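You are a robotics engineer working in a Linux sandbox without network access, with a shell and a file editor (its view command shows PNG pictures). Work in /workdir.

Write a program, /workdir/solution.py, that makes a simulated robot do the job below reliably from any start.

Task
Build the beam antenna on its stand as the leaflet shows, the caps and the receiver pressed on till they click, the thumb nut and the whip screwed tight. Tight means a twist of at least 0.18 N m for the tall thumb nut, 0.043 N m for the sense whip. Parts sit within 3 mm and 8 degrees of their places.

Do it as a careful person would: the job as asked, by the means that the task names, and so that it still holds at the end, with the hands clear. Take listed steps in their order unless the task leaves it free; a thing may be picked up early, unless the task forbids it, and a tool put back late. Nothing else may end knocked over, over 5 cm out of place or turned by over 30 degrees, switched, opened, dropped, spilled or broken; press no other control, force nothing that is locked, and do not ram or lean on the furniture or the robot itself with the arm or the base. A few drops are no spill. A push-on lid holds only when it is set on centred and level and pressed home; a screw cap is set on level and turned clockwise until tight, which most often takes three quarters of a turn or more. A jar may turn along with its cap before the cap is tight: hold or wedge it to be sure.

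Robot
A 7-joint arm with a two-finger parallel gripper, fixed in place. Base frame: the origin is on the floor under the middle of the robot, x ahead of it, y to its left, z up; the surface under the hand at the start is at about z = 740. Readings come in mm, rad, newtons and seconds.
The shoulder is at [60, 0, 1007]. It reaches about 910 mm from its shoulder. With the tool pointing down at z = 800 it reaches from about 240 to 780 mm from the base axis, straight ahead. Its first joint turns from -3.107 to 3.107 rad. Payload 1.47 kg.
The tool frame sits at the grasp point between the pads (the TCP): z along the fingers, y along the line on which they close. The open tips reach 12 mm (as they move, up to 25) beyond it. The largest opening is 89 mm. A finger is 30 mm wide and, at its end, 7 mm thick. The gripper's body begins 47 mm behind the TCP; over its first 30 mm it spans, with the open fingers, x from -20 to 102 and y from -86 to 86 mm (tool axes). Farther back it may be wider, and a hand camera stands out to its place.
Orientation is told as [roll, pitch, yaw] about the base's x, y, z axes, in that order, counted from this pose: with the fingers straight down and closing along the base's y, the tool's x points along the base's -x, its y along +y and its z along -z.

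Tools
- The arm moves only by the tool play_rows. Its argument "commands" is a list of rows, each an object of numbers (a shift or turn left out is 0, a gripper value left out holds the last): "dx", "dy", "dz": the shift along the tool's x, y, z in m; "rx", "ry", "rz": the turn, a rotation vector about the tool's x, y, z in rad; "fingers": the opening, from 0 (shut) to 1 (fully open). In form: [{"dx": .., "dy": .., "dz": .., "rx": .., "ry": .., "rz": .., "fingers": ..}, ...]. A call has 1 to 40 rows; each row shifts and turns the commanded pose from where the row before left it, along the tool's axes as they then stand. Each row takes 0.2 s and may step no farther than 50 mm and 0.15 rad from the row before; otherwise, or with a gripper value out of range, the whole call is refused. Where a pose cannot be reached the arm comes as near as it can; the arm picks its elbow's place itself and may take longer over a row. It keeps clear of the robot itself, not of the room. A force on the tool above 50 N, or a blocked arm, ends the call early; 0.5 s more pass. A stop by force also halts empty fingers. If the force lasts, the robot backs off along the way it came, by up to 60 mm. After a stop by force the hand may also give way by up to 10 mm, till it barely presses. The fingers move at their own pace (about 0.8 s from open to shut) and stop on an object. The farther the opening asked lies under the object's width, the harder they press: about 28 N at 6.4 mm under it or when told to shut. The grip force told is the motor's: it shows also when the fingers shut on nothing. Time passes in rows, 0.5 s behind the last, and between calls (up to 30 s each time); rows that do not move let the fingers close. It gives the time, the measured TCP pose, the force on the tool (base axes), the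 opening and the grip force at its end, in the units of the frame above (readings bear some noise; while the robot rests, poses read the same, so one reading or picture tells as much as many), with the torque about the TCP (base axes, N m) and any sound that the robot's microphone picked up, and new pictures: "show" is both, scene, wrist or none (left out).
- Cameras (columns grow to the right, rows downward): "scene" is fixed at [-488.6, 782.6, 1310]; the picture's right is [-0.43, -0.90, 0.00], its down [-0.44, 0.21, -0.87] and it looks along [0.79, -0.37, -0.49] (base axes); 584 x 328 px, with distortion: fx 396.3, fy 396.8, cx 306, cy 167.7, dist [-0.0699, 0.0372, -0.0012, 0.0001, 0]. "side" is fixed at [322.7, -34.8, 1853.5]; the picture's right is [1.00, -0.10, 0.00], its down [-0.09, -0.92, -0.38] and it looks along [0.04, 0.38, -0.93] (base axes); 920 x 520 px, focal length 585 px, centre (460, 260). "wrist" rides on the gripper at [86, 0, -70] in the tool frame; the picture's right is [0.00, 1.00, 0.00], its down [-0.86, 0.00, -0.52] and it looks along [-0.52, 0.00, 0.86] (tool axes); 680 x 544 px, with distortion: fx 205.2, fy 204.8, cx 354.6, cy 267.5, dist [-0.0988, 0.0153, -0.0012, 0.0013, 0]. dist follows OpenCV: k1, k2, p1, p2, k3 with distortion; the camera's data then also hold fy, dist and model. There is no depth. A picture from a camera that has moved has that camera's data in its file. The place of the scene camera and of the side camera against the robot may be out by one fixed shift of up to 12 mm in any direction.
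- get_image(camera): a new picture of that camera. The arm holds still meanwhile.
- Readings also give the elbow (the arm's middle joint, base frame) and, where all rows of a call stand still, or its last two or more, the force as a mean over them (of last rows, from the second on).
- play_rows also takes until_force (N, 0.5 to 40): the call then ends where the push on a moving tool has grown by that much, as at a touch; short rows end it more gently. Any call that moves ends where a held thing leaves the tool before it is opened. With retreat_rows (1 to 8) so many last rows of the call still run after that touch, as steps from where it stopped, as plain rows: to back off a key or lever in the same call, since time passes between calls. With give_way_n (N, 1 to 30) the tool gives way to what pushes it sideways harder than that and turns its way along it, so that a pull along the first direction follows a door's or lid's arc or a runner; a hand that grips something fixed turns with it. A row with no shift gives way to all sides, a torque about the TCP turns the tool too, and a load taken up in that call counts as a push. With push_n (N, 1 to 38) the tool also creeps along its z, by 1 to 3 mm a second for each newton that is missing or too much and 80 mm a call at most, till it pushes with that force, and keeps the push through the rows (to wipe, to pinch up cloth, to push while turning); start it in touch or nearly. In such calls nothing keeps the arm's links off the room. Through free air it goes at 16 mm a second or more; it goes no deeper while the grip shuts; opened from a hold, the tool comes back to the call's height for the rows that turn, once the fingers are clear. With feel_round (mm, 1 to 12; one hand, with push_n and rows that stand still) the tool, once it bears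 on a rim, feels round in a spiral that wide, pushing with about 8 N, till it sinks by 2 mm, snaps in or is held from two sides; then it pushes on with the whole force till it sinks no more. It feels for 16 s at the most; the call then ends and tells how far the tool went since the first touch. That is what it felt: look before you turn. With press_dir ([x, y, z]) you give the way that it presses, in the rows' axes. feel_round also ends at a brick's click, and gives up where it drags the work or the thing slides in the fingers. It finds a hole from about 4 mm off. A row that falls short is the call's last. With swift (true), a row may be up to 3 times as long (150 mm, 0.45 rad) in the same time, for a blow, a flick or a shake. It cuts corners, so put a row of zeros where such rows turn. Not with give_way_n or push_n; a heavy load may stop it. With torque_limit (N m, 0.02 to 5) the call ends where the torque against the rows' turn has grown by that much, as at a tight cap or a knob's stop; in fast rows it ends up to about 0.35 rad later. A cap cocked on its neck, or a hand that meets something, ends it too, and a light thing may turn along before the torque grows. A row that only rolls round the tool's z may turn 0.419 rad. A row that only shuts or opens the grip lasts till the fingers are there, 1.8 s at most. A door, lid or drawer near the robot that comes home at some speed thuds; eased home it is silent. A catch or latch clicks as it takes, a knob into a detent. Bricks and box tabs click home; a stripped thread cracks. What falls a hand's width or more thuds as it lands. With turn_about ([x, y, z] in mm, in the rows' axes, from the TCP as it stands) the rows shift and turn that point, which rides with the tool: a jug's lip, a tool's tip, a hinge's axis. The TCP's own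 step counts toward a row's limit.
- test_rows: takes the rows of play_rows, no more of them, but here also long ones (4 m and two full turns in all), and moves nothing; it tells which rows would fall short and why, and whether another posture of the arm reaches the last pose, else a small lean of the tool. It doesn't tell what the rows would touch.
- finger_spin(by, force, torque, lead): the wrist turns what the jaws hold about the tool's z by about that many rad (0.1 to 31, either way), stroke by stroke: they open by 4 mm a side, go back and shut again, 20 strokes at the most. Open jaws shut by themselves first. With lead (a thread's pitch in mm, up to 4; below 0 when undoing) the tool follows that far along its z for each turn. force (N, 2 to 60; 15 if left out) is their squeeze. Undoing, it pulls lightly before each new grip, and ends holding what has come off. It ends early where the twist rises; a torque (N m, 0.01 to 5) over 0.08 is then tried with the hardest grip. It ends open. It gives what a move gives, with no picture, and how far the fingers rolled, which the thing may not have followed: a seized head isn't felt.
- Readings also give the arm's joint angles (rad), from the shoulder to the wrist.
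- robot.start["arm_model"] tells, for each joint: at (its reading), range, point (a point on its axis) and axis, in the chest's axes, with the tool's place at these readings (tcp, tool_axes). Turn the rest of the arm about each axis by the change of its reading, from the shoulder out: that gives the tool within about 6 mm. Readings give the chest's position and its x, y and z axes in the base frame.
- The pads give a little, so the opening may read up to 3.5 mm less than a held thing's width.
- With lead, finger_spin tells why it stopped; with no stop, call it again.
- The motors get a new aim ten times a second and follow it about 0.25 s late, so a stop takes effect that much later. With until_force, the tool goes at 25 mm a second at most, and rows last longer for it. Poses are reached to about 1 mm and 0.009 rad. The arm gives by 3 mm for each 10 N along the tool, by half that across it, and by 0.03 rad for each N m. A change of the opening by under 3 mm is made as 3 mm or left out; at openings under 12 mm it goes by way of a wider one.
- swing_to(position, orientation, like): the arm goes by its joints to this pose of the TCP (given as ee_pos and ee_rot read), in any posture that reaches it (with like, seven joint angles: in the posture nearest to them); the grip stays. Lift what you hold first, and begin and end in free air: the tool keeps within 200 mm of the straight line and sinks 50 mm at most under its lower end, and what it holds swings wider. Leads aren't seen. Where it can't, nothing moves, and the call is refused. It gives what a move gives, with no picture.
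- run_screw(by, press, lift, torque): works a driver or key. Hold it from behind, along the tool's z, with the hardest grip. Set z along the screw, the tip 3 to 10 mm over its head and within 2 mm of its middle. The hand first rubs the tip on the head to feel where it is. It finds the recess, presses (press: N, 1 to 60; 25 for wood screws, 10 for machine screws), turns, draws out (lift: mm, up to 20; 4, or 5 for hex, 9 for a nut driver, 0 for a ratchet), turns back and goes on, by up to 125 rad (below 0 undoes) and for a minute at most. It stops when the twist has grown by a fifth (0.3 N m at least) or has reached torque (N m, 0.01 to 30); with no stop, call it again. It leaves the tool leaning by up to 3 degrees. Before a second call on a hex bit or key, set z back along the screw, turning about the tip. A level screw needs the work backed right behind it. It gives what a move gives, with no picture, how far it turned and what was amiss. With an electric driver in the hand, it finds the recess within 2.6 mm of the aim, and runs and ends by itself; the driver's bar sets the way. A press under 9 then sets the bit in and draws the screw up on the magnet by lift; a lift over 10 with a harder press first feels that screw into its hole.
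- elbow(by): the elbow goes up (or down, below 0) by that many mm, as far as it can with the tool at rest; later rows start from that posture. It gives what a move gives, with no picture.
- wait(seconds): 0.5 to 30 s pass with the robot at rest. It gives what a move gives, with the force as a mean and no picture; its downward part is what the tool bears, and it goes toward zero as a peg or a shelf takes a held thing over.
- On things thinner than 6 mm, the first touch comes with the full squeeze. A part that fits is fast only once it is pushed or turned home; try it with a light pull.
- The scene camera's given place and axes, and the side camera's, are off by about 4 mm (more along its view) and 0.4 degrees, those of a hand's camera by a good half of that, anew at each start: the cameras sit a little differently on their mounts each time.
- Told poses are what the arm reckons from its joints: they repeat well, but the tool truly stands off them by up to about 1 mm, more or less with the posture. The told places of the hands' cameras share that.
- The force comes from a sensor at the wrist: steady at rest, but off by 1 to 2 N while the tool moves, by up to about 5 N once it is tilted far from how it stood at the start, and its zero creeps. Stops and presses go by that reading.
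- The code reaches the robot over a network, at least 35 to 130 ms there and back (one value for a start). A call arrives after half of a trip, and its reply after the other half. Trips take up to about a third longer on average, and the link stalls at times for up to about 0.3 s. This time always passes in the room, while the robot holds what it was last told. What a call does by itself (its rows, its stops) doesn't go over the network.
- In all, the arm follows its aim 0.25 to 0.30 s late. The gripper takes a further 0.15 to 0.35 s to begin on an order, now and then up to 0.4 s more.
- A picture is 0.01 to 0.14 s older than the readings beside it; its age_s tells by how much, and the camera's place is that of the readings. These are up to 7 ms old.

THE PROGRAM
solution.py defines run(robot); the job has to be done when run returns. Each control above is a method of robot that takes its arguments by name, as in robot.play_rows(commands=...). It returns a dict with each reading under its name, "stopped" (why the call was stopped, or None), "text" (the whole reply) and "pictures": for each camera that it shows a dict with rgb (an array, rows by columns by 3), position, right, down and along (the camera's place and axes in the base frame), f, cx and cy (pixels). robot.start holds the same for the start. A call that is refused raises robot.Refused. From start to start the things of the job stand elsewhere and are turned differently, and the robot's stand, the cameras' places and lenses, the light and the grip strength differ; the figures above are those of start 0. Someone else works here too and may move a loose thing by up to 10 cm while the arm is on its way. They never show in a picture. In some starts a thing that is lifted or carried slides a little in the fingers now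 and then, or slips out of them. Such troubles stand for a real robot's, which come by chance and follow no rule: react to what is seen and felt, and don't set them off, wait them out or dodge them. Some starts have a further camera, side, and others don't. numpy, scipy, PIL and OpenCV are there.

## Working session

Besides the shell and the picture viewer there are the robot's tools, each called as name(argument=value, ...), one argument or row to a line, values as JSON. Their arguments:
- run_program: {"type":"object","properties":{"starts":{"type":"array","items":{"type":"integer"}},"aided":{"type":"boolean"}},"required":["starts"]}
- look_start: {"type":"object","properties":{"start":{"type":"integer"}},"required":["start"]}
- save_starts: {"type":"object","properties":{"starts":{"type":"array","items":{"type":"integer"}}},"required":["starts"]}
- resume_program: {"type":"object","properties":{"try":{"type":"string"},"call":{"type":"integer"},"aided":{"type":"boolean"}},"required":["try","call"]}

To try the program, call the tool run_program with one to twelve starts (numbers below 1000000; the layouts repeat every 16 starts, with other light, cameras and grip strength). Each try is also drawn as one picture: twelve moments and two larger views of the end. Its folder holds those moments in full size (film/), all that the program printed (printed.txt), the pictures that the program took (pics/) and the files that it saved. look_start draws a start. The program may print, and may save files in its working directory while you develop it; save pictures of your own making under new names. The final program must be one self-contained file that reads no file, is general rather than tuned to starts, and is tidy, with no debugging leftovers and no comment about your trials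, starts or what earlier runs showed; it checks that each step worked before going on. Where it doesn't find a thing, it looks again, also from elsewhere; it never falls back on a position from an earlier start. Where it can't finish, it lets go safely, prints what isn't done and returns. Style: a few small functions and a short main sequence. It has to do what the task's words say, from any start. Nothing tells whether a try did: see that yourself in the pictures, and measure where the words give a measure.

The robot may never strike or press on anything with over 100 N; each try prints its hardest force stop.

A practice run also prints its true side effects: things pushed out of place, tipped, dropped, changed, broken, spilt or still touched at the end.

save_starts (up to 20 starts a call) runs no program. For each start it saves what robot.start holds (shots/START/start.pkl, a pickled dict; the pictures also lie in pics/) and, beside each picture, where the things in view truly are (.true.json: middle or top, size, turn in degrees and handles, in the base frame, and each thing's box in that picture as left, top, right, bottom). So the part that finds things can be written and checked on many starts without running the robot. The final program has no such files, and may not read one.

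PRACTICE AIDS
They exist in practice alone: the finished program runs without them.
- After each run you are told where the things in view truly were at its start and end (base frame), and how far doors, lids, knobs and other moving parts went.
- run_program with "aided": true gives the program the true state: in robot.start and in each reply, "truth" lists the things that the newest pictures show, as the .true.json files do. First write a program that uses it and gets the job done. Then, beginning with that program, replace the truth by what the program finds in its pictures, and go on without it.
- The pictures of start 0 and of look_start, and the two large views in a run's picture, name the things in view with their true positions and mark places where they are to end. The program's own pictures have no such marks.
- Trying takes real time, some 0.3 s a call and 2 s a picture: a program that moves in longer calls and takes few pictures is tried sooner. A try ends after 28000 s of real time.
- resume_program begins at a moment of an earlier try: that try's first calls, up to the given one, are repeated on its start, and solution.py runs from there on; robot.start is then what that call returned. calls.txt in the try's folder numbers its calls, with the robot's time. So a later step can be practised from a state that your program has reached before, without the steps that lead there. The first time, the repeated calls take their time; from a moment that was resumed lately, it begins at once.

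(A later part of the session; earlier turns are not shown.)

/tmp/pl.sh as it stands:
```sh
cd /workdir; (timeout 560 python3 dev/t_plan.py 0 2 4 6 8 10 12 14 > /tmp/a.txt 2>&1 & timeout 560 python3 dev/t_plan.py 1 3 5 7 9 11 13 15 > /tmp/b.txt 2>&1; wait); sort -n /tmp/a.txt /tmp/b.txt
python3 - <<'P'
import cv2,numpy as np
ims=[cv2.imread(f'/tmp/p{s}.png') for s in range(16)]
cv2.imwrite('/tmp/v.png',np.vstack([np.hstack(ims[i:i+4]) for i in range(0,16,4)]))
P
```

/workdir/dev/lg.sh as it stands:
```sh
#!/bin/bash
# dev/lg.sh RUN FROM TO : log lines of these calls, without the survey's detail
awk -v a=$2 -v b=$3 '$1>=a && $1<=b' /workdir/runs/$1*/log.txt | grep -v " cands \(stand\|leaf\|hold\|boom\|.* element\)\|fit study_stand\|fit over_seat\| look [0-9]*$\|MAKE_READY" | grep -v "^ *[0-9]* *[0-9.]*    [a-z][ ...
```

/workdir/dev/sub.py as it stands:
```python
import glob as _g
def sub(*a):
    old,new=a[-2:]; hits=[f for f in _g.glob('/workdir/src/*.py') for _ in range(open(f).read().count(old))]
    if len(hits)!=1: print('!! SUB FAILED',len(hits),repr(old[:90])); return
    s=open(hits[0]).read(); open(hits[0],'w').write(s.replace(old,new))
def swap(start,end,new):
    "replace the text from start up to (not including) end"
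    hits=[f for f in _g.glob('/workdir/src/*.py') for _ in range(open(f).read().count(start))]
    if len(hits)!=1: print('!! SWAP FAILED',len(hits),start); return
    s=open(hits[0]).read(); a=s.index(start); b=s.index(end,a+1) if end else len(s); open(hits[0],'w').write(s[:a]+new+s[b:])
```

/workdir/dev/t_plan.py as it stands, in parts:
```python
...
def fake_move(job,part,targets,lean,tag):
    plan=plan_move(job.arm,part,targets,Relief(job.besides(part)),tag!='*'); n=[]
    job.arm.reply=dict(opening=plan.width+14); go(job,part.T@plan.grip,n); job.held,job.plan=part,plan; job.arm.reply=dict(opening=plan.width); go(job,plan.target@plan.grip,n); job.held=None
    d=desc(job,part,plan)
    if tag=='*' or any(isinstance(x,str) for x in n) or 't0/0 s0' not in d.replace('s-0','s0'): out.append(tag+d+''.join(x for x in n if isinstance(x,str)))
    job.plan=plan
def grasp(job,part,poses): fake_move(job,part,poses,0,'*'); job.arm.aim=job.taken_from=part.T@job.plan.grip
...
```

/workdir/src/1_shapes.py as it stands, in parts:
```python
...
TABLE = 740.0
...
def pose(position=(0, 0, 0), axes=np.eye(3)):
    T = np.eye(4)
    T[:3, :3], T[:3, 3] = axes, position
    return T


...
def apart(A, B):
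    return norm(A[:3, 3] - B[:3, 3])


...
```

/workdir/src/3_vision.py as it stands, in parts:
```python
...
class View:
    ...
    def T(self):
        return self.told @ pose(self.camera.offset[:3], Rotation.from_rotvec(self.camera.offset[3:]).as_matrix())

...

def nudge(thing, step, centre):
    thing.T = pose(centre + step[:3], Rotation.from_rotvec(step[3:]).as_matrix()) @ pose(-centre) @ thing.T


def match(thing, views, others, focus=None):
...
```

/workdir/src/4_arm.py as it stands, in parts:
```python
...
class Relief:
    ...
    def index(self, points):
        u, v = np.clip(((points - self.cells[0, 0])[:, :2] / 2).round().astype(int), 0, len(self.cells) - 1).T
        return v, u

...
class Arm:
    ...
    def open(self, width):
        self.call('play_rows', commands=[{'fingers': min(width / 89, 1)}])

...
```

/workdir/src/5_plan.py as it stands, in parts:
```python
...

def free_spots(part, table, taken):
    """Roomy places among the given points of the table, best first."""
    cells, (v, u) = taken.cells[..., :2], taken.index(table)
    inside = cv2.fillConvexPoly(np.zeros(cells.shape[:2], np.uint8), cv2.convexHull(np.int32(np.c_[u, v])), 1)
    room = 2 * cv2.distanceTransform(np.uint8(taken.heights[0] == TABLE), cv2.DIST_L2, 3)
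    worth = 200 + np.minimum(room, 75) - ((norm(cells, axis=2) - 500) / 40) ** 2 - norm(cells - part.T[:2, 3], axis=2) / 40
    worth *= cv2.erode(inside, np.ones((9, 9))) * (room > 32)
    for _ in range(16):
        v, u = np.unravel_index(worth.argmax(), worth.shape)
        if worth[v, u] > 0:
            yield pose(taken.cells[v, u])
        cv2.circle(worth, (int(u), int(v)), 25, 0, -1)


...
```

View /workdir/runs/042_start59/film.png

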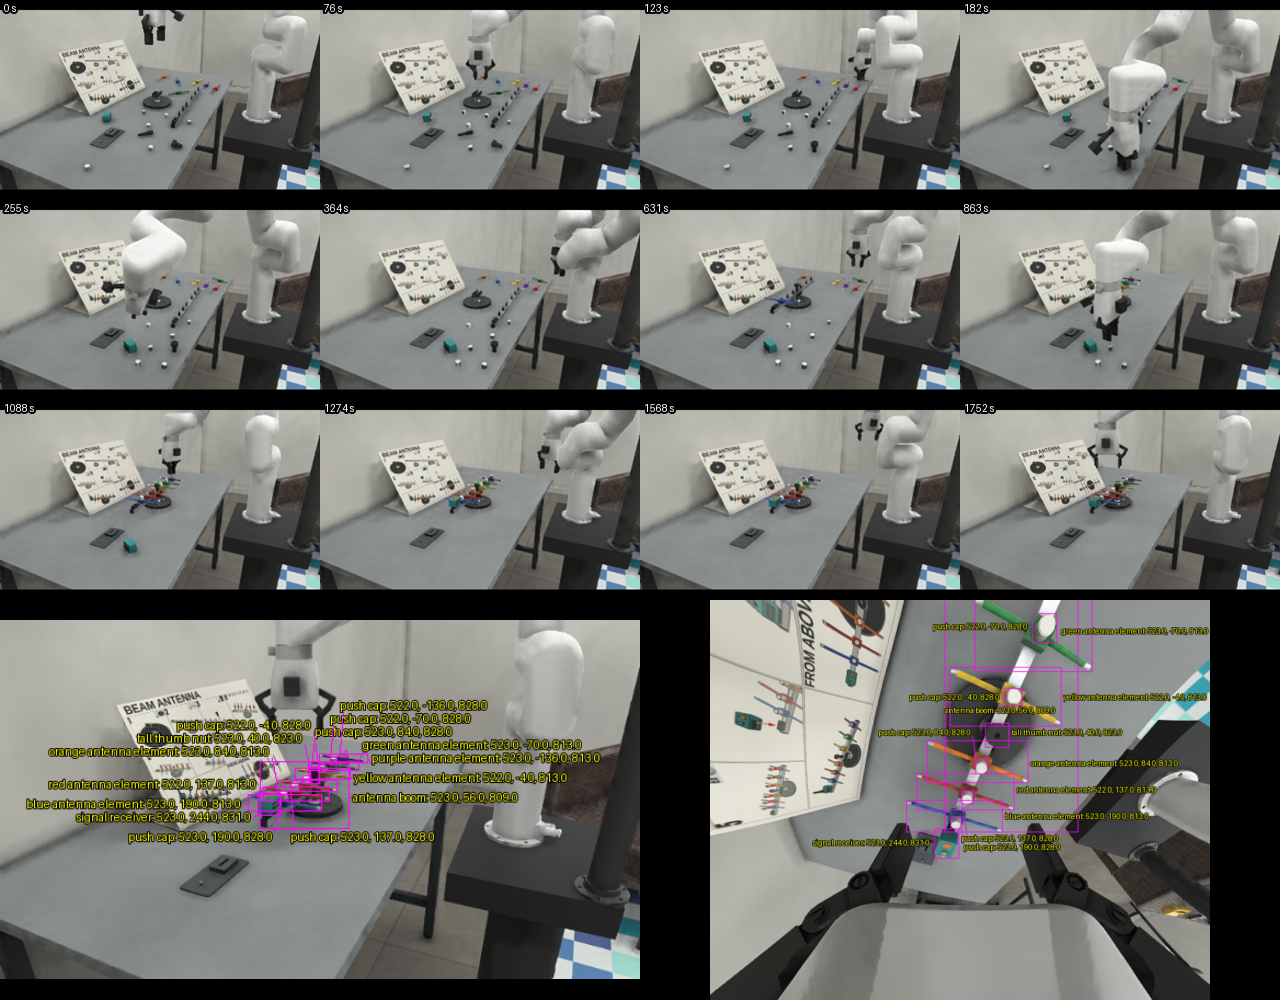

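```bash
cd /workdir; dev/lg.sh 042_start55 268 330 200 | grep -v "fit refit\|fit propped\|\. swing\|n1 look" | cut -c1-170 | head -40; echo; dev/lg.sh 042_start56 48 92 200 | grep -v "fit refit\|fit propped\|n1 look" | cut -c1-170 | grep -v "^\(6[5-9]\|7.\|8.\) \. swing" | head -60; echo;  dev/lg.sh 042_start59 432 500 200 | grep -v "fit refit\|fit propped\|\. swing\|n1 look" | cut -c1-170 | head -50
```

```text
269 . play_ n3 [561.1 -22.8 812.6] y0.7 t0.0 F [-0.6 -0.2  0.1] o 35.5 0.0
269 LOCATE purple element[561.1 -22.9 741.1] y90.7 t0.1
270 search purple element 0.69 [561.4 -23.8 741.1] y90.7 t0.0 moved [ 0.37 -0.89 -0.02]
271 . play_ n1 [561.1 -23.1 812.5] y0.7 t0.0 F [-0.6  0.   0. ] o 35.5 0.0
272 . play_ n9 F4 [561.4 -23.7 767.9] y0.7 t0.1 F [-0.6 -0.1  0.1] o 35.5 0.1
273 . play_ n1 o0 [561.3 -23.7 768.0] y0.7 t0.1 F [-0.7  0.   0.2] o 21.8 27.8
273 plan width 22 grip [0.0 0.1 26.9] y-90.0 t0.1 target [537.8 274.5 806.6] y135.4 t0.1
273 INSERT
273 CARRY
274 . play_ n5 [561.6 -23.6 902.5] y0.7 t0.2 F [-0.9  0.1 -0.2] o 21.8 27.5
276 . play_ n2 [537.5 274.6 867.9] y45.4 t0.1 F [-0.7 -0.1  0.3] o 21.8 27.9
277 fit carry purple element 0.67 [537.6 274.3 841.0] y135.4 t0.4 moved [ 0.04 -0.23 -0.22] turned 0.4 
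277 fit insert stand 0.72 [411.8 398.3 740.8] y-44.6 t0.1 moved [-0.42  0.31  0.11] turned 0.1 
278 . play_ n1 [537.2 275.2 858.9] y45.4 t0.1 F [-0.7 -0.1  0. ] o 21.8 28.2
279 . play_ n13 F4 [537.5 275.0 833.8] y45.3 t0.1 F [-0.7  0.   0.4] o 21.8 27.5 stopped in row 13: the force on the tool changed by as much as was ask
279 RELEASE
280 . play_ n1 o30 [537.5 274.8 833.8] y45.3 t0.5 F [-0.7 -0.1  0.1] o 30.3 0.0
281 . play_ n2 [536.8 275.1 878.1] y45.4 t0.2 F [-0.7 -0.1 -0.3] o 30.3 0.1
281 INSPECT purple element[537.3 274.8 806.6] y-44.6 t0.1
282 fit inspect stand 0.63 [412.3 397.8 740.8] y-44.5 t0.1 moved [ 0.49 -0.49 -0.04] turned 0.1 
282 fit inspect purple element 0.74 [537.6 274.9 806.7] y-44.6 t0.4 moved [-0.22  0.45 -0.08] turned 0.4 
282 MOUNT_NEXT cap
282 GRASP cap[259.8 402.8 740.0] y3.3 t0.0
283 . play_ n1 [537.1 274.8 900.0] y45.3 t0.2 F [-1.  -0.2  0. ] o 30.3 0.1
284 . play_ n1 o30 [537.1 274.7 900.0] y45.4 t0.2 F [-0.7  0.   0. ] o 30.3 0.1
287 . play_ n3 [254.5 397.4 811.3] y-131.6 t0.0 F [-0.6  0.1  0.2] o 30.3 0.0
287 LOCATE cap[259.8 402.8 740.0] y3.3 t0.0
288 search cap 0.62 [259.4 402.6 740.0] y24.1 t0.0 moved [-0.33 -0.22 -0.01]
288 SETBACK there is no way to take the cap
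288 LET_GO
289 . play_ n3 [254.6 396.2 899.8] y-131.6 t0.2 F [-0.6  0.2 -0.2] o 30.3 0.0
289 SURVEY
289 LOOK_ROUND
290 . play_ n1 o89 [254.8 396.3 899.7] y-131.6 t0.2 F [-0.7  0.1  0. ] o 88.8 0.0
301 LOOK_CLOSELY
307 REVIEW
307 cands cap 0.81:[259.2 402.9 740.0] y-165.1 t0.0 0.38:[260.5 395.8 748.0] y-160.5 t90.0 0.01:[237.0 176.7 748.0] y45.9 t90.0
307 STUDY cap[259.2 402.9 740.0] y-165.1 t0.0
307 LOOK_CLOSELY
314 cands cap 0.84:[259.6 403.0 740.0] y96.1 t0.0 0.33:[261.9 396.0 748.1] y-153.4 t90.0

48 . play_ n8 F3 [456.0 -253.2 768.6] y-90.3 t0.5 F [ 0.   0.1 -0.1] o 22.1 28.0 stopped in row 8: the force on the tool changed by as much as was aske
48 RELEASE
49 . play_ n1 o36 [456.4 -253.6 768.3] y-90.3 t0.5 F [ 0.   0.  -0.3] o 35.7 0.1
50 . play_ n2 [455.3 -254.1 813.6] y-90.3 t0.6 F [-0.1  0.3 -0.6] o 35.7 0.1
50 RESTAGE orange element[816.1 -123.6 740.0] y98.3 t0.1
50 GRASP orange element[816.1 -123.6 740.0] y98.3 t0.1
51 . play_ n3 [455.8 -254.0 899.5] y-90.3 t0.6 F [ 0.2  0.1 -0.2] o 35.7 0.1
52 . play_ n1 o36 [455.8 -254.0 899.1] y-90.3 t0.5 F [ 0.2  0.3 -0.4] o 35.7 0.0
53 . swing [667.6 -231.7 922.1] y-41.4 t7.6 F [ 0.1  0.2 -0.1] o 35.7 0.1 [-0.36  0.56 -0.02  1.44  0.05  1.02  0.32]
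54 . swing [814.1 -123.5 902.1] y8.4 t15.0 F [ 0.1  0.4 -0.3] o 35.7 0.1 [-0.19  1.04  0.01  0.73  0.08  1.13 -0.36]
55 . play_ n3 [813.7 -123.8 815.1] y8.3 t15.0 F [ 0.1  0.  -0.5] o 35.7 0.1
55 LOCATE orange element[816.1 -123.6 740.0] y98.3 t0.1
56 search orange element 0.74 [816.4 -123.6 740.0] y98.2 t0.1 moved [ 0.31 -0.   -0.01]
57 . play_ n1 [813.9 -123.9 815.5] y8.3 t15.0 F [ 0.1 -0.1 -0.4] o 35.7 0.1
58 . play_ n9 F4 [814.7 -123.9 770.9] y8.3 t15.1 F [ 0.1  0.2 -0.2] o 35.7 0.0
59 . play_ n1 o0 [814.6 -123.8 770.6] y8.3 t15.0 F [ 0.1  0.2 -0.4] o 0.0 22.8
60 . play_ n1 o36 [814.5 -123.9 770.6] y8.3 t15.0 F [ 0.2  0.2 -0.3] o 36.0 0.1
60 SETBACK the fingers missed the orange element
60 LET_GO
61 . play_ n5 [814.2 -124.0 902.9] y8.3 t15.1 F [ 0.1  0.4 -0.1] o 36.0 0.0
61 SURVEY
61 LOOK_ROUND
62 . play_ n1 o89 [814.0 -124.1 902.6] y8.3 t15.0 F [0.5 0.2 0. ] o 88.7 0.1
63 . swing [631.3 -279.0 1011.4] y-17.3 t13.3 F [0.2 0.1 0.1] o 88.7 0.0 [-0.47  0.37  0.    1.5   0.04  1.04 -0.18]
64 . swing [380.8 -299.8 1014.9] y-43.0 t12.3 F [-0.6 -0.3 -0.3] o 88.7 0.1 [-0.76 -0.29  0.    2.26  0.01  0.95 -0.01]
73 LOOK_CLOSELY
80 REVIEW
80 STUDY_STAND
80 LOOK_CLOSELY
87 STUDY orange element[810.5 -45.4 739.8] y98.3 t0.0
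87 LOOK_CLOSELY
91 . swing [710.9 -40.4 889.7] y-3.3 t0.2 F [-0.1  0.1 -0.5] o 88.7 0.0 [-0.05  0.71 -0.02  1.25  0.01  1.18 -0.01]

432 . play_ n1 [522.4 -3.3 900.5] y0.4 t0.2 F [ 0.  -0.1 -0.4] o 24.0 0.0
433 . play_ n1 o30 [522.5 -3.3 900.5] y0.4 t0.2 F [-0.1  0.  -0.2] o 30.0 0.2
435 . play_ n3 [370.4 485.5 814.6] y-1.1 t0.2 F [-0.2  0.2 -0.4] o 30.0 0.0
435 LOCATE cap[370.4 485.8 739.9] y28.9 t0.0
436 search cap 0.71 [371.0 486.2 739.9] y46.9 t0.0 moved [ 0.65  0.41 -0.  ]
437 . play_ n1 [371.1 486.7 814.8] y1.9 t0.1 F [-0.4  0.1 -0.3] o 30.0 0.0
438 . play_ n9 F4 [370.9 486.0 769.1] y1.9 t0.2 F [ 0.   0.2 -0.3] o 30.0 0.0
439 . play_ n1 o0 [370.9 486.1 769.1] y1.9 t0.1 F [0.  0.1 0. ] o 15.6 24.3
439 plan width 16 grip [-0.1 0.1 29.2] y-45.0 t0.0 target [522.7 -70.6 820.4] y45.1 t0.2
439 INSERT
439 CARRY
440 . play_ n5 [371.0 486.4 904.9] y1.9 t0.3 F [-0.1  0.1 -0.7] o 15.6 23.9
443 . play_ n2 [522.5 -70.3 869.4] y-0.0 t0.3 F [-0.3  0.1 -0.2] o 12.4 20.5
444 fit carry cap 0.00 [523.4 -70.1 839.6] y45.0 t0.3 moved [ 0.25 -0.   -0.72] turned 0.0 
444 SETBACK the cap does not sit right in the fingers
444 LET_GO
445 . play_ n2 [521.8 -70.8 903.9] y-0.0 t0.3 F [-0.3  0.3 -0.3] o 12.4 20.8
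448 . play_ n35 F3 [370.4 486.3 767.8] y1.7 t0.2 F [-0.3  0.5 -0.3] o 12.4 20.3
448 RELEASE
449 . play_ n1 o24 [370.5 486.3 767.8] y1.7 t0.2 F [-0.3  0.4 -0.3] o 23.6 0.0
450 . play_ n2 [370.7 485.6 812.5] y1.7 t0.1 F [-0.4  0.2 -0.5] o 23.6 0.0
451 . play_ n3 [371.2 485.5 899.5] y1.7 t0.2 F [-0.2  0.7 -0.1] o 23.6 0.1
451 SURVEY
451 LOOK_ROUND
452 . play_ n1 o89 [371.3 486.1 900.3] y1.7 t0.2 F [-0.4  0.6 -0.3] o 88.8 0.0
464 LOOK_CLOSELY
471 REVIEW
471 cands cap 0.84:[368.4 482.6 739.8] y80.9 t0.0 0.43:[361.6 486.0 748.0] y73.9 t90.0
471 cands whip 0.27:[516.0 -41.2 748.5] y113.8 t93.0 0.23:[242.0 367.9 740.0] y2.2 t0.0 0.19:[246.9 -95.0 748.5] y177.3 t93.0
471 STUDY cap[368.4 482.6 739.8] y80.9 t0.0
471 LOOK_CLOSELY
478 cands cap 0.87:[368.6 482.5 740.0] y89.1 t0.0 0.37:[371.5 475.6 748.1] y-152.5 t90.0
478 propped cap
478 search cap 0.87 [368.6 482.4 739.8] y72.8 t0.0 moved [ 0.27 -0.19 -0.02]
478 search cap 0.86 [368.7 482.4 739.9] y101.5 t0.0 moved [ 0.02 -0.01 -0.04]
478 search cap 0.67 [374.9 478.0 748.2] y-120.9 t90.0 moved [3.36 2.47 0.13]
478 STUDY whip[516.0 -41.2 748.5] y113.8 t93.0
478 LOOK_CLOSELY
485 cands whip 0.25:[510.2 -47.2 748.5] y117.2 t93.0 0.19:[538.9 -37.1 748.5] y125.4 t93.0
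485 propped whip
485 search whip 0.39 [505.1 -38.0 748.5] y104.7 t93.0 moved [-10.9    3.26  -0.03]
485 search whip 0.28 [526.1 -30.5 740.0] y149.2 t0.1 moved [-5.12  3.34 -0.02]
485 search whip 0.37 [502.2 -38.3 748.5] y104.2 t93.0 moved [-8.05  8.9  -0.02]
485 search whip 0.43 [530.6 -36.4 748.6] y127.9 t93.0 moved [-8.28  0.67  0.03]
485 LAY_OUT
485 MOUNT_NEXT cap
485 GRASP cap[368.6 482.4 739.8] y72.8 t0.0
486 . play_ n1 o30 [522.2 -28.3 889.9] y-83.2 t0.1 F [ 0.   0.5 -0.3] o 30.4 0.2
487 . play_ n1 [522.5 -28.4 899.6] y-83.2 t0.2 F [-0.4  0.4 -0.4] o 30.4 0.1
489 . play_ n3 [368.9 482.7 813.4] y-32.2 t0.1 F [-0.4  0.6 -0.3] o 30.4 0.1
```

```bash
cd /workdir; cat dev/t_plan.py; bash /tmp/pl.sh > /tmp/pl_before.txt; cp /tmp/v.png /tmp/v_before.png; cut -c1-250 /tmp/pl_before.txt
```

```text
exec(open('/workdir/dev/env.py').read())
KINDS={x.name:x for x in [STAND,BOOM,HOLDER,LEAFLET,*ELEMENTS,RECEIVER,CAP,NUT,WHIP]}
class Fake:
    class Refused(Exception): pass
    def __init__(s,start): s.start=start
def desc(job,part,plan):
    a=part.T@plan.grip; b=plan.target@plan.grip; hold=[h for h in [*part.kind.holds,*part.kind.corner_holds] if h[2]==plan.width]
    p=min([apply(inv(plan.grip),h[0]) for h in hold],key=lambda p:norm(p-[0,0,20]))
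    return f"{part.kind.name.split()[0]}[r{norm(part.T[:2,3]):.0f} t{np.degrees(np.arccos(min(1,-a[2,2]))):.0f}/{np.degrees(np.arccos(min(1,-b[2,2]))):.0f} s{p[0]:.0f} d{fingertip(plan.width)-p[2]:.1f} w{plan.width:.0f}]"
def go(job,T,n):
    relief=Relief(job.besides(job.held)); pts=job.load(); end=job.arm.linkage.posture(T,relief,pts,False)[1]
    if end is None: n.append('UNREACH'); return
    try: r=job.arm.linkage.route(job.q,end,relief,pts); n.append(len(r))
    except Setback: n.append('NOROUTE')
    job.q=end; job.arm.T=T
def fake_move(job,part,targets,lean,tag):
    plan=plan_move(job.arm,part,targets,Relief(job.besides(part)),tag!='*'); n=[]
    job.arm.reply=dict(opening=plan.width+14); go(job,part.T@plan.grip,n); job.held,job.plan=part,plan; job.arm.reply=dict(opening=plan.width); go(job,plan.target@plan.grip,n); job.held=None
    d=desc(job,part,plan)
    if tag=='*' or any(isinstance(x,str) for x in n) or 't0/0 s0' not in d.replace('s-0','s0'): out.append(tag+d+''.join(x for x in n if isinstance(x,str)))
    job.plan=plan
def grasp(job,part,poses): fake_move(job,part,poses,0,'*'); job.arm.aim=job.taken_from=part.T@job.plan.grip
def draw(job,full=0):
    cells=grid((450,100),680,2.5,TABLE); th=job.things+([job.built(job.antenna.T,16)] if full else [])
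    h,c=from_above(th,cells); return np.clip(np.nan_to_num(c,nan=0.2)*130,0,255)[::-1,60:-60,::-1].copy()
def carry(job,h,exact): pass
def release(job,s): pass
for s in map(int,sys.argv[1:]):
    t0=time.time(); st=pickle.load(open(f'/workdir/data/survey{s}.pkl','rb'))[0]; job=Job(Fake(st)); job.arm.feel=lambda *a:0; out=[]; job.arm.move=lambda *a:out.append('ESC')
    job.things+=[Thing(KINDS[n],T) for n,T in pickle.load(open(f'/workdir/data/found{s}.pkl','rb'))]
    if s==0 and ELEMENTS[0] in job.missing(): job.things.append(Thing(ELEMENTS[0],shift(842,338,TABLE)@turn(Z,47)))
    if s==8 and CAP in job.missing(): job.things.append(Thing(CAP,shift(*max([t['centre'] for t in truths(8) if 'cap' in t['name']],key=lambda c:norm(c[:2]))[:2],TABLE)))
    a=job.antenna=[t for t in job.things if t.kind is STAND][0]; lf=[t for t in job.things if t.kind is LEAFLET][0]
    a.T=pose(a.T[:3,3])@turn(Z,45*round(bearing(lf.T[:,1])/45)-90); job.table=np.load(f'/workdir/data/table{s}.npy'); job.q=np.array([0,-.1,0,2.1,0,.95,0])
    before=draw(job); lay_out(job); out.append('|'); t1=time.time(); cv2.imwrite(f'/tmp/p{s}.png',np.uint8(draw(job,1)*0.7+0.3*before))
    while job.steps:
        kind,seat=job.steps[0]; part=next(iter(job.turns()))
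        if not make_ready(job,part,seat,job.besides(part)): out.append('FAIL '+kind.name+str(part.T[:2,3].round()))
        else: fake_move(job,part,seatings(kind,a.T@seat),kind.lean,'')
        job.things.remove(part); a.add([x.moved(seat) for x in kind.solids]); job.steps.pop(0)
        if kind is RECEIVER:
            try: T,b=plan_squeeze(job.arm,a,job.besides(a)); n=[]; job.arm.reply=dict(opening=72); go(job,b,n); out.append(f'sq{n}')
            except Setback as e: out.append('NO SQUEEZE')
    print(f'{s:2d} {t1-t0:.0f}+{time.time()-t1:.0f}s',' '.join(out),flush=True)
 0 37+14s *thumb[r656 t8/7 s-0 d8.0 w25] *thumb[r543 t23/55 s4 d6.5 w25] *blue[r907 t45/45 s-8 d3.0 w26] *purple[r716 t0/0 s-0 d5.0 w22] *cap[r771 t15/15 s-3 d5.9 w16] *cap[r721 t8/7 s-4 d5.0 w16] *cap[r785 t23/23 s-3 d5.8 w16] *receiver[r504 t38/29 
 1 24+10s *thumb[r445 t38/41 s-4 d5.0 w25] *green[r560 t0/0 s-0 d5.0 w22] *cap[r565 t0/0 s0 d5.0 w16] *cap[r300 t8/7 s4 d5.0 w16] *cap[r795 t15/15 s3 d5.9 w16] *receiver[r710 t0/0 s0 d8.0 w44] *whip[r483 t38/56 s11 d3.0 w10] | cap[r603 t0/0 s-4 d5.0 
 2 24+12s *thumb[r643 t38/40 s-4 d5.0 w25] *orange[r606 t0/0 s0 d5.0 w22] *cap[r510 t0/0 s-0 d6.5 w16] *cap[r497 t0/0 s0 d5.0 w16] *whip[r730 t0/0 s0 d3.0 w10] *whip[r502 t30/63 s11 d3.0 w10] | *receiver[r530 t0/0 s0 d8.0 w44] receiver[r519 t45/45 s-
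 3 32+15s *thumb[r362 t15/63 s8 d8.0 w25] *orange[r572 t0/0 s-0 d5.0 w22] *cap[r600 t0/0 s-0 d5.0 w16] *cap[r614 t0/0 s-0 d5.0 w16] *cap[r751 t15/15 s-3 d5.9 w16] *receiver[r608 t0/0 s0 d8.0 w44] *whip[r529 t30/63 s12 d3.0 w10] | cap[r661 t0/0 s-4 d5
 4 23+10s *thumb[r363 t38/41 s4 d5.0 w25] *blue[r548 t0/0 s-0 d5.0 w22] *cap[r555 t0/0 s-0 d5.0 w16] *cap[r600 t0/0 s-0 d5.0 w16] *receiver[r588 t0/0 s0 d8.0 w44] *whip[r707 t8/8 s-4 d3.0 w10] *whip[r641 t38/55 s11 d3.0 w10] | receiver[r596 t53/37 s-
 5 21+10s *thumb[r587 t23/56 s4 d6.5 w25] *blue[r578 t0/0 s-0 d5.0 w22] *orange[r829 t30/30 s-8 d3.0 w22] *purple[r533 t0/0 s0 d5.0 w22] *cap[r596 t0/0 s0 d5.0 w16] *cap[r795 t15/15 s-3 d5.9 w16] *receiver[r537 t0/0 s8 d8.0 w44] *whip[r757 t45/48 s-1
 6 29+13s *thumb[r772 t38/41 s-4 d5.0 w25] *blue[r862 t30/30 s4 d3.0 w26] *green[r640 t0/0 s0 d5.0 w22] *cap[r575 t0/0 s-0 d5.0 w16] *cap[r795 t23/22 s-3 d5.8 w16] *receiver[r682 t30/37 s0 d6.5 w44] *whip[r696 t45/48 s-11 d3.0 w10] | receiver[r686 t0
 7 28+12s *thumb[r369 t15/63 s-0 d6.5 w25] *blue[r600 t0/0 s0 d5.0 w22] *yellow[r849 t30/30 s-8 d3.0 w22] *cap[r547 t0/0 s-0 d5.0 w16] *cap[r649 t0/0 s-0 d5.0 w16] *cap[r479 t0/0 s-0 d5.0 w16] *receiver[r686 t30/37 s-4 d6.5 w44] *whip[r594 t45/48 s-1
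 8 23+11s *thumb[r665 t23/55 s4 d6.5 w25] *red[r536 t0/0 s-0 d5.0 w22] *orange[r826 t15/15 s-4 d3.0 w22] *cap[r606 t0/0 s-0 d6.5 w16] *cap[r916 t45/45 s-9 d7.1 w16] *cap[r819 t23/22 s-3 d5.8 w16] *receiver[r625 t0/0 s0 d8.0 w44] *whip[r637 t30/63 s11
 9 21+13s *thumb[r508 t38/41 s-4 d5.0 w25] *orange[r850 t30/30 s-4 d3.0 w26] *green[r697 t0/0 s-0 d5.0 w22] *cap[r571 t0/0 s-0 d6.5 w16] *cap[r481 t0/0 s0 d5.0 w16] *receiver[r463 t0/0 s0 d8.0 w44] *whip[r445 t38/56 s12 d3.0 w10] | receiver[r558 t60/
10 63+11s *thumb[r765 t15/15 s0 d6.5 w25] *thumb[r556 t23/55 s4 d6.5 w25] *blue[r584 t0/0 s0 d5.0 w22] *orange[r772 t8/7 s-4 d5.0 w22] *cap[r703 t0/0 s0 d6.5 w16] *cap[r787 t8/7 s-4 d5.0 w16] *receiver[r749 t8/7 s-0 d8.0 w44] *receiver[r491 t30/37 s-
11 18+10s *thumb[r448 t38/41 s-4 d5.0 w25] *green[r490 t0/0 s-0 d5.0 w22] *cap[r555 t0/0 s0 d5.0 w16] *cap[r451 t0/0 s0 d5.0 w16] *cap[r757 t8/8 s-4 d5.0 w16] *receiver[r715 t8/7 s0 d8.0 w44] *whip[r513 t30/63 s11 d3.0 w10] | receiver[r624 t53/37 s-4
12 16+10s *thumb[r468 t38/40 s4 d5.0 w25] *orange[r758 t8/7 s-0 d3.0 w22] *green[r615 t0/0 s0 d5.0 w22] *cap[r542 t0/0 s-0 d5.0 w16] *cap[r631 t0/0 s0 d5.0 w16] *whip[r324 t45/48 s-12 d3.0 w10] | green[r522 t0/0 s-4 d5.0 w22] receiver[r567 t45/45 s-4
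13 18+10s *thumb[r591 t23/55 s4 d6.5 w25] *orange[r865 t30/30 s-8 d3.0 w22] *yellow[r511 t0/0 s-0 d6.5 w22] *cap[r528 t0/0 s-0 d6.5 w16] *cap[r775 t8/8 s-4 d5.0 w16] *receiver[r679 t8/7 s-0 d8.0 w44] *whip[r574 t30/63 s11 d3.0 w10] | receiver[r567 t5
14 20+10s *thumb[r585 t38/41 s-4 d5.0 w25] *yellow[r538 t0/0 s-0 d5.0 w22] *green[r781 t15/15 s-4 d3.0 w22] *cap[r578 t0/0 s-0 d5.0 w16] *cap[r765 t8/7 s-4 d5.0 w16] *receiver[r696 t0/0 s0 d8.0 w44] *whip[r580 t38/55 s11 d3.0 w10] | receiver[r599 t53
15 21+10s *thumb[r640 t45/33 s-8 d6.5 w25] *orange[r833 t23/22 s-8 d3.0 w22] *green[r843 t30/30 s-11 d3.0 w6] *purple[r626 t0/0 s-0 d5.0 w22] *cap[r500 t0/0 s-0 d5.0 w16] *cap[r590 t0/0 s-0 d5.0 w16] *receiver[r667 t0/0 s-0 d8.0 w44] *whip[r309 t30/6
```

```bash
cd /workdir; python3 - <<'E'
s=open('dev/t_plan.py').read()
s=s.replace("def grasp(job,part,poses): fake_move(job,part,poses,0,'*');","def edge(job,p): h=ConvexHull(job.table[:,:2]).equations; return 45-(h[:,:2]@p[:2]+h[:,2]).max()\ndef grasp(job,part,poses): fake_move(job,part,poses,0,'*'); out.append(f'<{edge(job,job.plan.target[:3,3]):.0f},{apart(part.T,job.plan.target):.0f}>');")
open('dev/t_plan.py','w').write(s)
E
cat > /tmp/st.py <<'E'
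import re,sys,numpy as np
t=open(sys.argv[1]).read(); a=np.array(re.findall(r'<(\d+),(\d+)>',t),float); w=np.array(re.findall(r'\*(?:whip|thumb|cap)\[[^\]]*\] <(\d+),(\d+)>',t),float)
print(len(a),'edge pct',np.percentile(a[:,0],[0,10,25,50,75]),'dist',np.percentile(a[:,1],[25,50,75,100]),'round',len(w),np.percentile(w[:,0],[0,10,25,50,75]),np.percentile(w[:,1],[25,50,75,100]),'bad',re.findall(r'FAIL \w+|UNREACH|NOROUTE|NO SQ',t), 'lines',t.count('\n'))
E
bash /tmp/pl.sh > /tmp/pl_before.txt; python3 /tmp/st.py /tmp/pl_before.txt
```

```text
121 edge pct [ 52.  55.  72. 125. 163.] dist [106. 221. 334. 830.] round 75 [ 53.   55.4  78.  125.  153. ] [101. 212. 283. 581.] bad [] lines 16
```

```bash
cd /workdir; python3 - <<'E'
exec(open('/workdir/dev/sub.py').read())
swap('''def free_spots(part, table, taken):''','''    for _ in range(16):''','''def free_spots(part, table, taken):
    """Roomy places among the given points of the table, best first: near the part, handy, and far from the edges."""
    cells, (v, u) = taken.cells[..., :2], taken.index(table)
    inside = cv2.fillConvexPoly(np.zeros(cells.shape[:2], np.uint8), cv2.convexHull(np.int32(np.c_[u, v])), 1)
    room, rim = (2 * cv2.distanceTransform(np.uint8(mask), cv2.DIST_L2, 3) for mask in (taken.heights[0] == TABLE, inside))
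    worth = np.minimum(room, 75) + np.minimum(rim, 160) / 4 - norm(cells - part.T[:2, 3], axis=2) / 25
    worth = (200 + worth - ((norm(cells, axis=2) - 520) / 45) ** 2) * (rim > 8) * (room > 32)
''')
sub('''def nudge(thing, step, centre):
    thing.T = pose(centre + step[:3], Rotation.from_rotvec(step[3:]).as_matrix()) @ pose(-centre) @ thing.T
''','''def nudge(thing, step, centre):
    spin = step[3:] - thing.kind.round * (step[3:] @ thing.T[:3, 2]) * thing.T[:3, 2]
    thing.T = pose(centre + step[:3], Rotation.from_rotvec(spin).as_matrix()) @ pose(-centre) @ thing.T
''')
E
bash /tmp/pl.sh > /tmp/pl_after.txt; python3 /tmp/st.py /tmp/pl_after.txt
```

```text
127 edge pct [ 71.  120.  149.5 192.  212. ] dist [ 60.5 131.  248.5 731. ] round 80 [ 71.   113.9  138.75 188.5  210.  ] [ 56.25 137.   246.25 731.  ] bad [] lines 16
```

View /tmp/v.png

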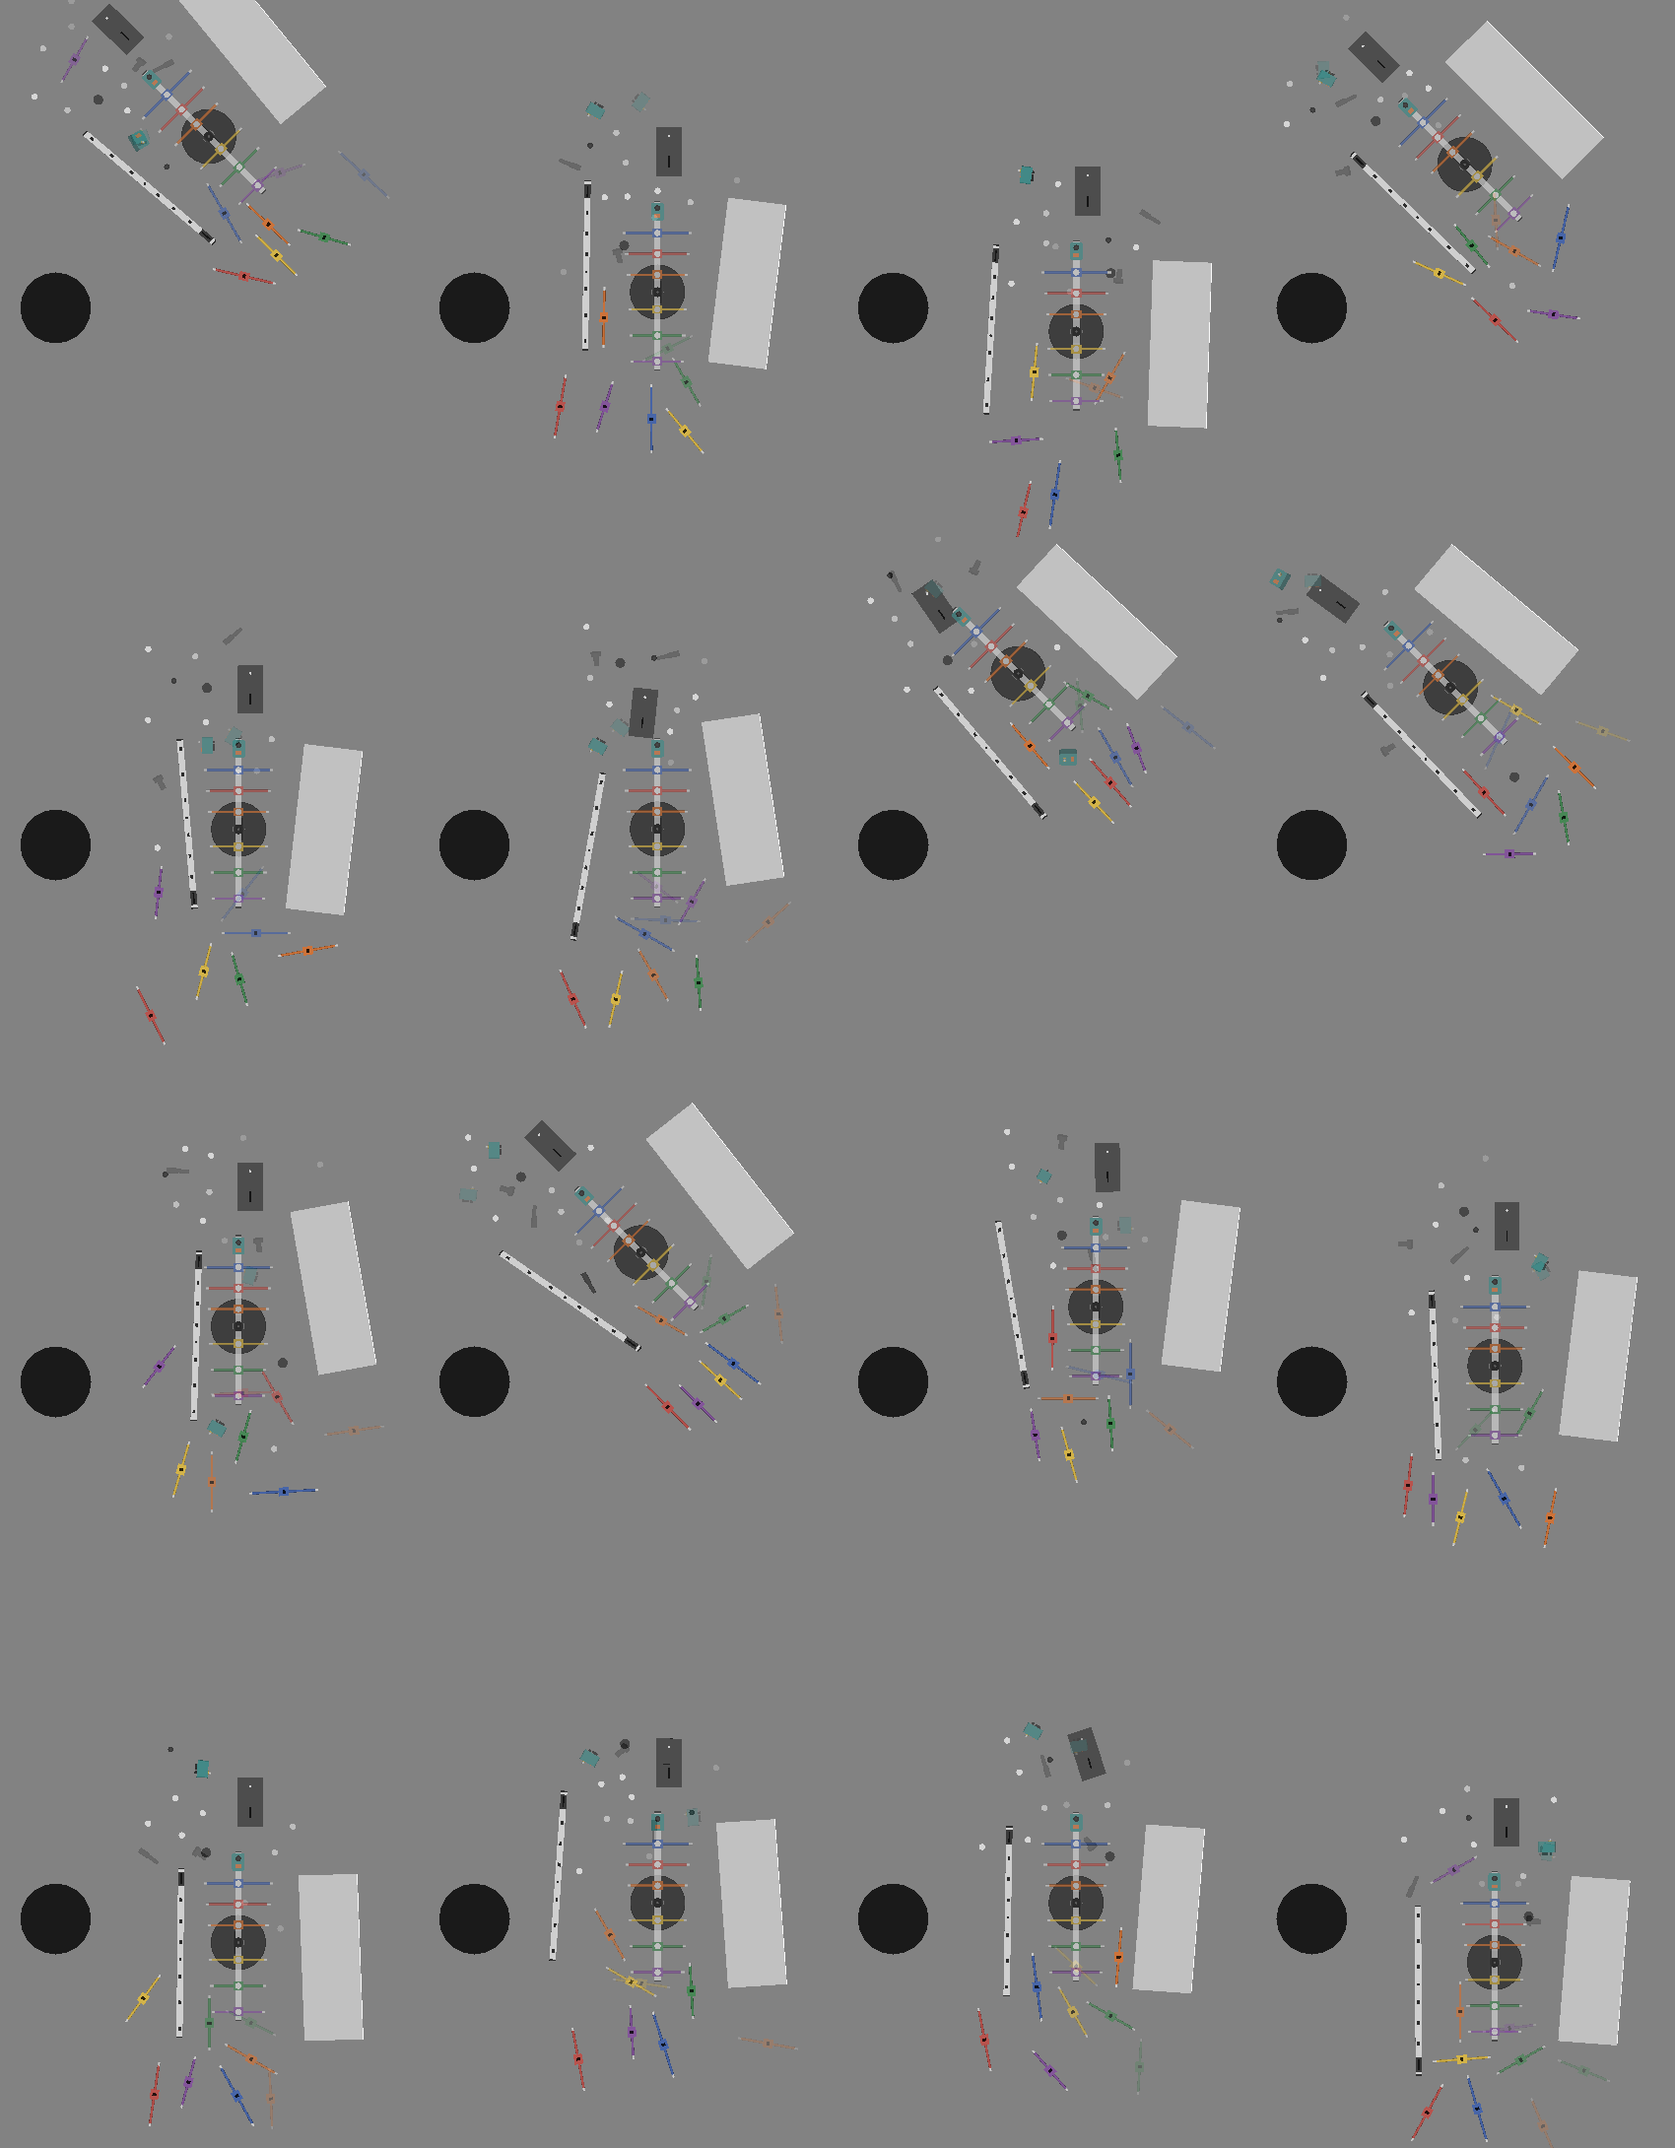

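```bash
cd /workdir; sed 's/ s-\?[0-9]* d[0-9.]*//g; s/ w[0-9]*\]/]/g' /tmp/pl_after.txt | cut -c1-420
```

```text
 0 17+7s *thumb[r656 t8/7] <152,117> *thumb[r554 t23/55] <152,7> *blue[r907 t45/45] <170,367> *purple[r716 t0/0] <182,595> *cap[r771 t15/15] <200,168> *cap[r721 t8/7] <132,91> *cap[r785 t23/23] <79,277> *receiver[r504 t30/37] <145,16> *whip[r722 t30/63] <152,269> | receiver[r499 t7/15] sq[2]
 1 11+6s *thumb[r445 t38/41] <202,45> *green[r560 t0/0] <228,97> *cap[r565 t0/0] <203,157> *cap[r300 t8/7] <178,377> *cap[r795 t15/15] <192,131> *receiver[r710 t0/0] <131,99> *whip[r483 t45/48] <112,64> | cap[r603 t0/0] *receiver[r634 t0/0] <212,207> receiver[r554 t53/37] sq[2]
 2 10+5s *thumb[r643 t38/40] <224,26> *orange[r606 t0/0] <195,46> *cap[r510 t0/0] <202,208> *cap[r497 t0/0] <202,26> *whip[r730 t0/0] <185,26> *whip[r704 t38/56] <240,85> | receiver[r530 t53/37] sq[2]
 3 14+7s *thumb[r362 t15/63] <210,166> *orange[r572 t0/0] <212,92> *cap[r600 t0/0] <142,449> *cap[r614 t0/0] <256,63> *cap[r751 t15/15] <100,221> *receiver[r608 t0/0] <177,29> *whip[r529 t30/63] <116,61> | cap[r661 t0/0] *receiver[r603 t0/0] <206,31> receiver[r583 t60/30] sq[3]
 4 10+5s *thumb[r363 t38/41] <198,279> *blue[r548 t0/0] <233,106> *cap[r555 t0/0] <201,119> *cap[r600 t0/0] <169,330> *receiver[r588 t0/0] <210,67> *whip[r707 t8/8] <114,159> *whip[r550 t30/63] <114,8> | receiver[r523 t53/37] sq[2]
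 5 12+6s *thumb[r587 t23/56] <169,60> *blue[r578 t0/0] <229,64> *orange[r829 t30/30] <217,321> *purple[r533 t0/0] <229,98> *cap[r596 t0/0] <98,296> *cap[r795 t15/15] <193,142> *receiver[r537 t0/0] <122,75> *whip[r757 t45/48] <155,65> | receiver[r462 t53/37] sq[2]
 6 15+8s *thumb[r772 t38/41] <169,264> *blue[r862 t53/52] <220,200> *green[r640 t0/0] <141,32> *cap[r575 t0/0] <128,161> *cap[r795 t23/22] <141,230> *receiver[r682 t30/37] <209,544> *whip[r696 t45/48] <145,13> | receiver[r553 t15/8] sq[2]
 7 13+7s *thumb[r369 t15/63] <217,316> *blue[r600 t0/0] <198,188> *yellow[r849 t30/30] <185,227> *cap[r547 t0/0] <173,72> *cap[r649 t0/0] <148,153> *cap[r479 t0/0] <113,172> *receiver[r686 t30/37] <85,80> *whip[r594 t45/48] <71,54> | receiver[r672 t8/15] sq[2]
 8 13+6s *thumb[r665 t23/55] <189,288> *red[r536 t0/0] <228,87> *orange[r826 t15/15] <195,383> *cap[r606 t0/0] <202,130> *cap[r916 t45/45] <245,731> *cap[r819 t23/22] <122,240> *receiver[r625 t0/0] <226,383> *whip[r637 t30/63] <95,15> | receiver[r488 t60/30] sq[3]
 9 20+11s *thumb[r508 t38/41] <183,60> *orange[r850 t30/30] <186,298> *green[r697 t0/0] <163,105> *cap[r571 t0/0] <195,120> *cap[r481 t0/0] <215,150> *receiver[r463 t0/0] <145,150> *whip[r445 t0/0] <127,170> *whip[r435 t0/0] <127,0> *whip[r435 t0/0] <127,0> *whip[r435 t0/0] <127,0> *whip[r435 t0/0] <127,0> | receiver[r601 t60/30] sq[3] *whip[r435 t45/48] <210,333>
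10 32+7s *thumb[r765 t15/15] <192,219> *thumb[r614 t15/63] <192,7> *blue[r584 t0/0] <215,79> *orange[r772 t8/7] <202,270> *cap[r703 t0/0] <188,149> *cap[r787 t8/7] <120,288> *receiver[r749 t8/7] <154,230> *receiver[r698 t45/45] <154,6> *whip[r653 t0/0] <241,439> *whip[r553 t45/48] <241,8> | cap[r736 t0/0] cap[r552 t0/0] receiver[r698 t60/30] sq[4]
11 11+7s *thumb[r448 t38/41] <206,185> *green[r490 t0/0] <214,144> *cap[r555 t0/0] <242,387> *cap[r451 t0/0] <205,355> *cap[r757 t8/8] <144,132> *receiver[r715 t8/7] <156,9> *whip[r513 t30/63] <238,103> | *receiver[r714 t0/0] <212,202> receiver[r535 t53/37] sq[2]
12 11+7s *thumb[r468 t38/40] <214,16> *orange[r758 t8/7] <215,112> *green[r615 t0/0] <210,106> *cap[r542 t0/0] <228,148> *cap[r631 t0/0] <185,261> *whip[r324 t45/48] <111,267> | green[r522 t0/0] receiver[r567 t45/45] sq[3]
13 10+6s *thumb[r591 t23/55] <198,37> *orange[r865 t30/30] <171,487> *yellow[r511 t0/0] <219,26> *cap[r528 t0/0] <163,144> *cap[r775 t8/8] <223,256> *receiver[r679 t8/7] <120,313> *whip[r574 t30/63] <192,98> | cap[r519 t0/0] receiver[r553 t53/37] sq[2]
14 19+10s *thumb[r585 t38/41] <211,79> *yellow[r538 t0/0] <270,116> *green[r781 t15/15] <210,149> *cap[r578 t0/0] <202,57> *cap[r765 t8/7] <216,120> *receiver[r696 t0/0] <151,113> *whip[r580 t45/48] <214,45> | receiver[r645 t53/37] sq[2]
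15 16+9s *thumb[r640 t45/33] <221,34> *orange[r833 t23/22] <184,358> *green[r843 t30/30] <190,163> *purple[r626 t0/0] <171,426> *cap[r500 t0/0] <169,244> *cap[r590 t0/0] <245,22> *receiver[r667 t0/0] <190,13> *whip[r309 t38/55] <210,253> | receiver[r677 t45/45] sq[3]
```

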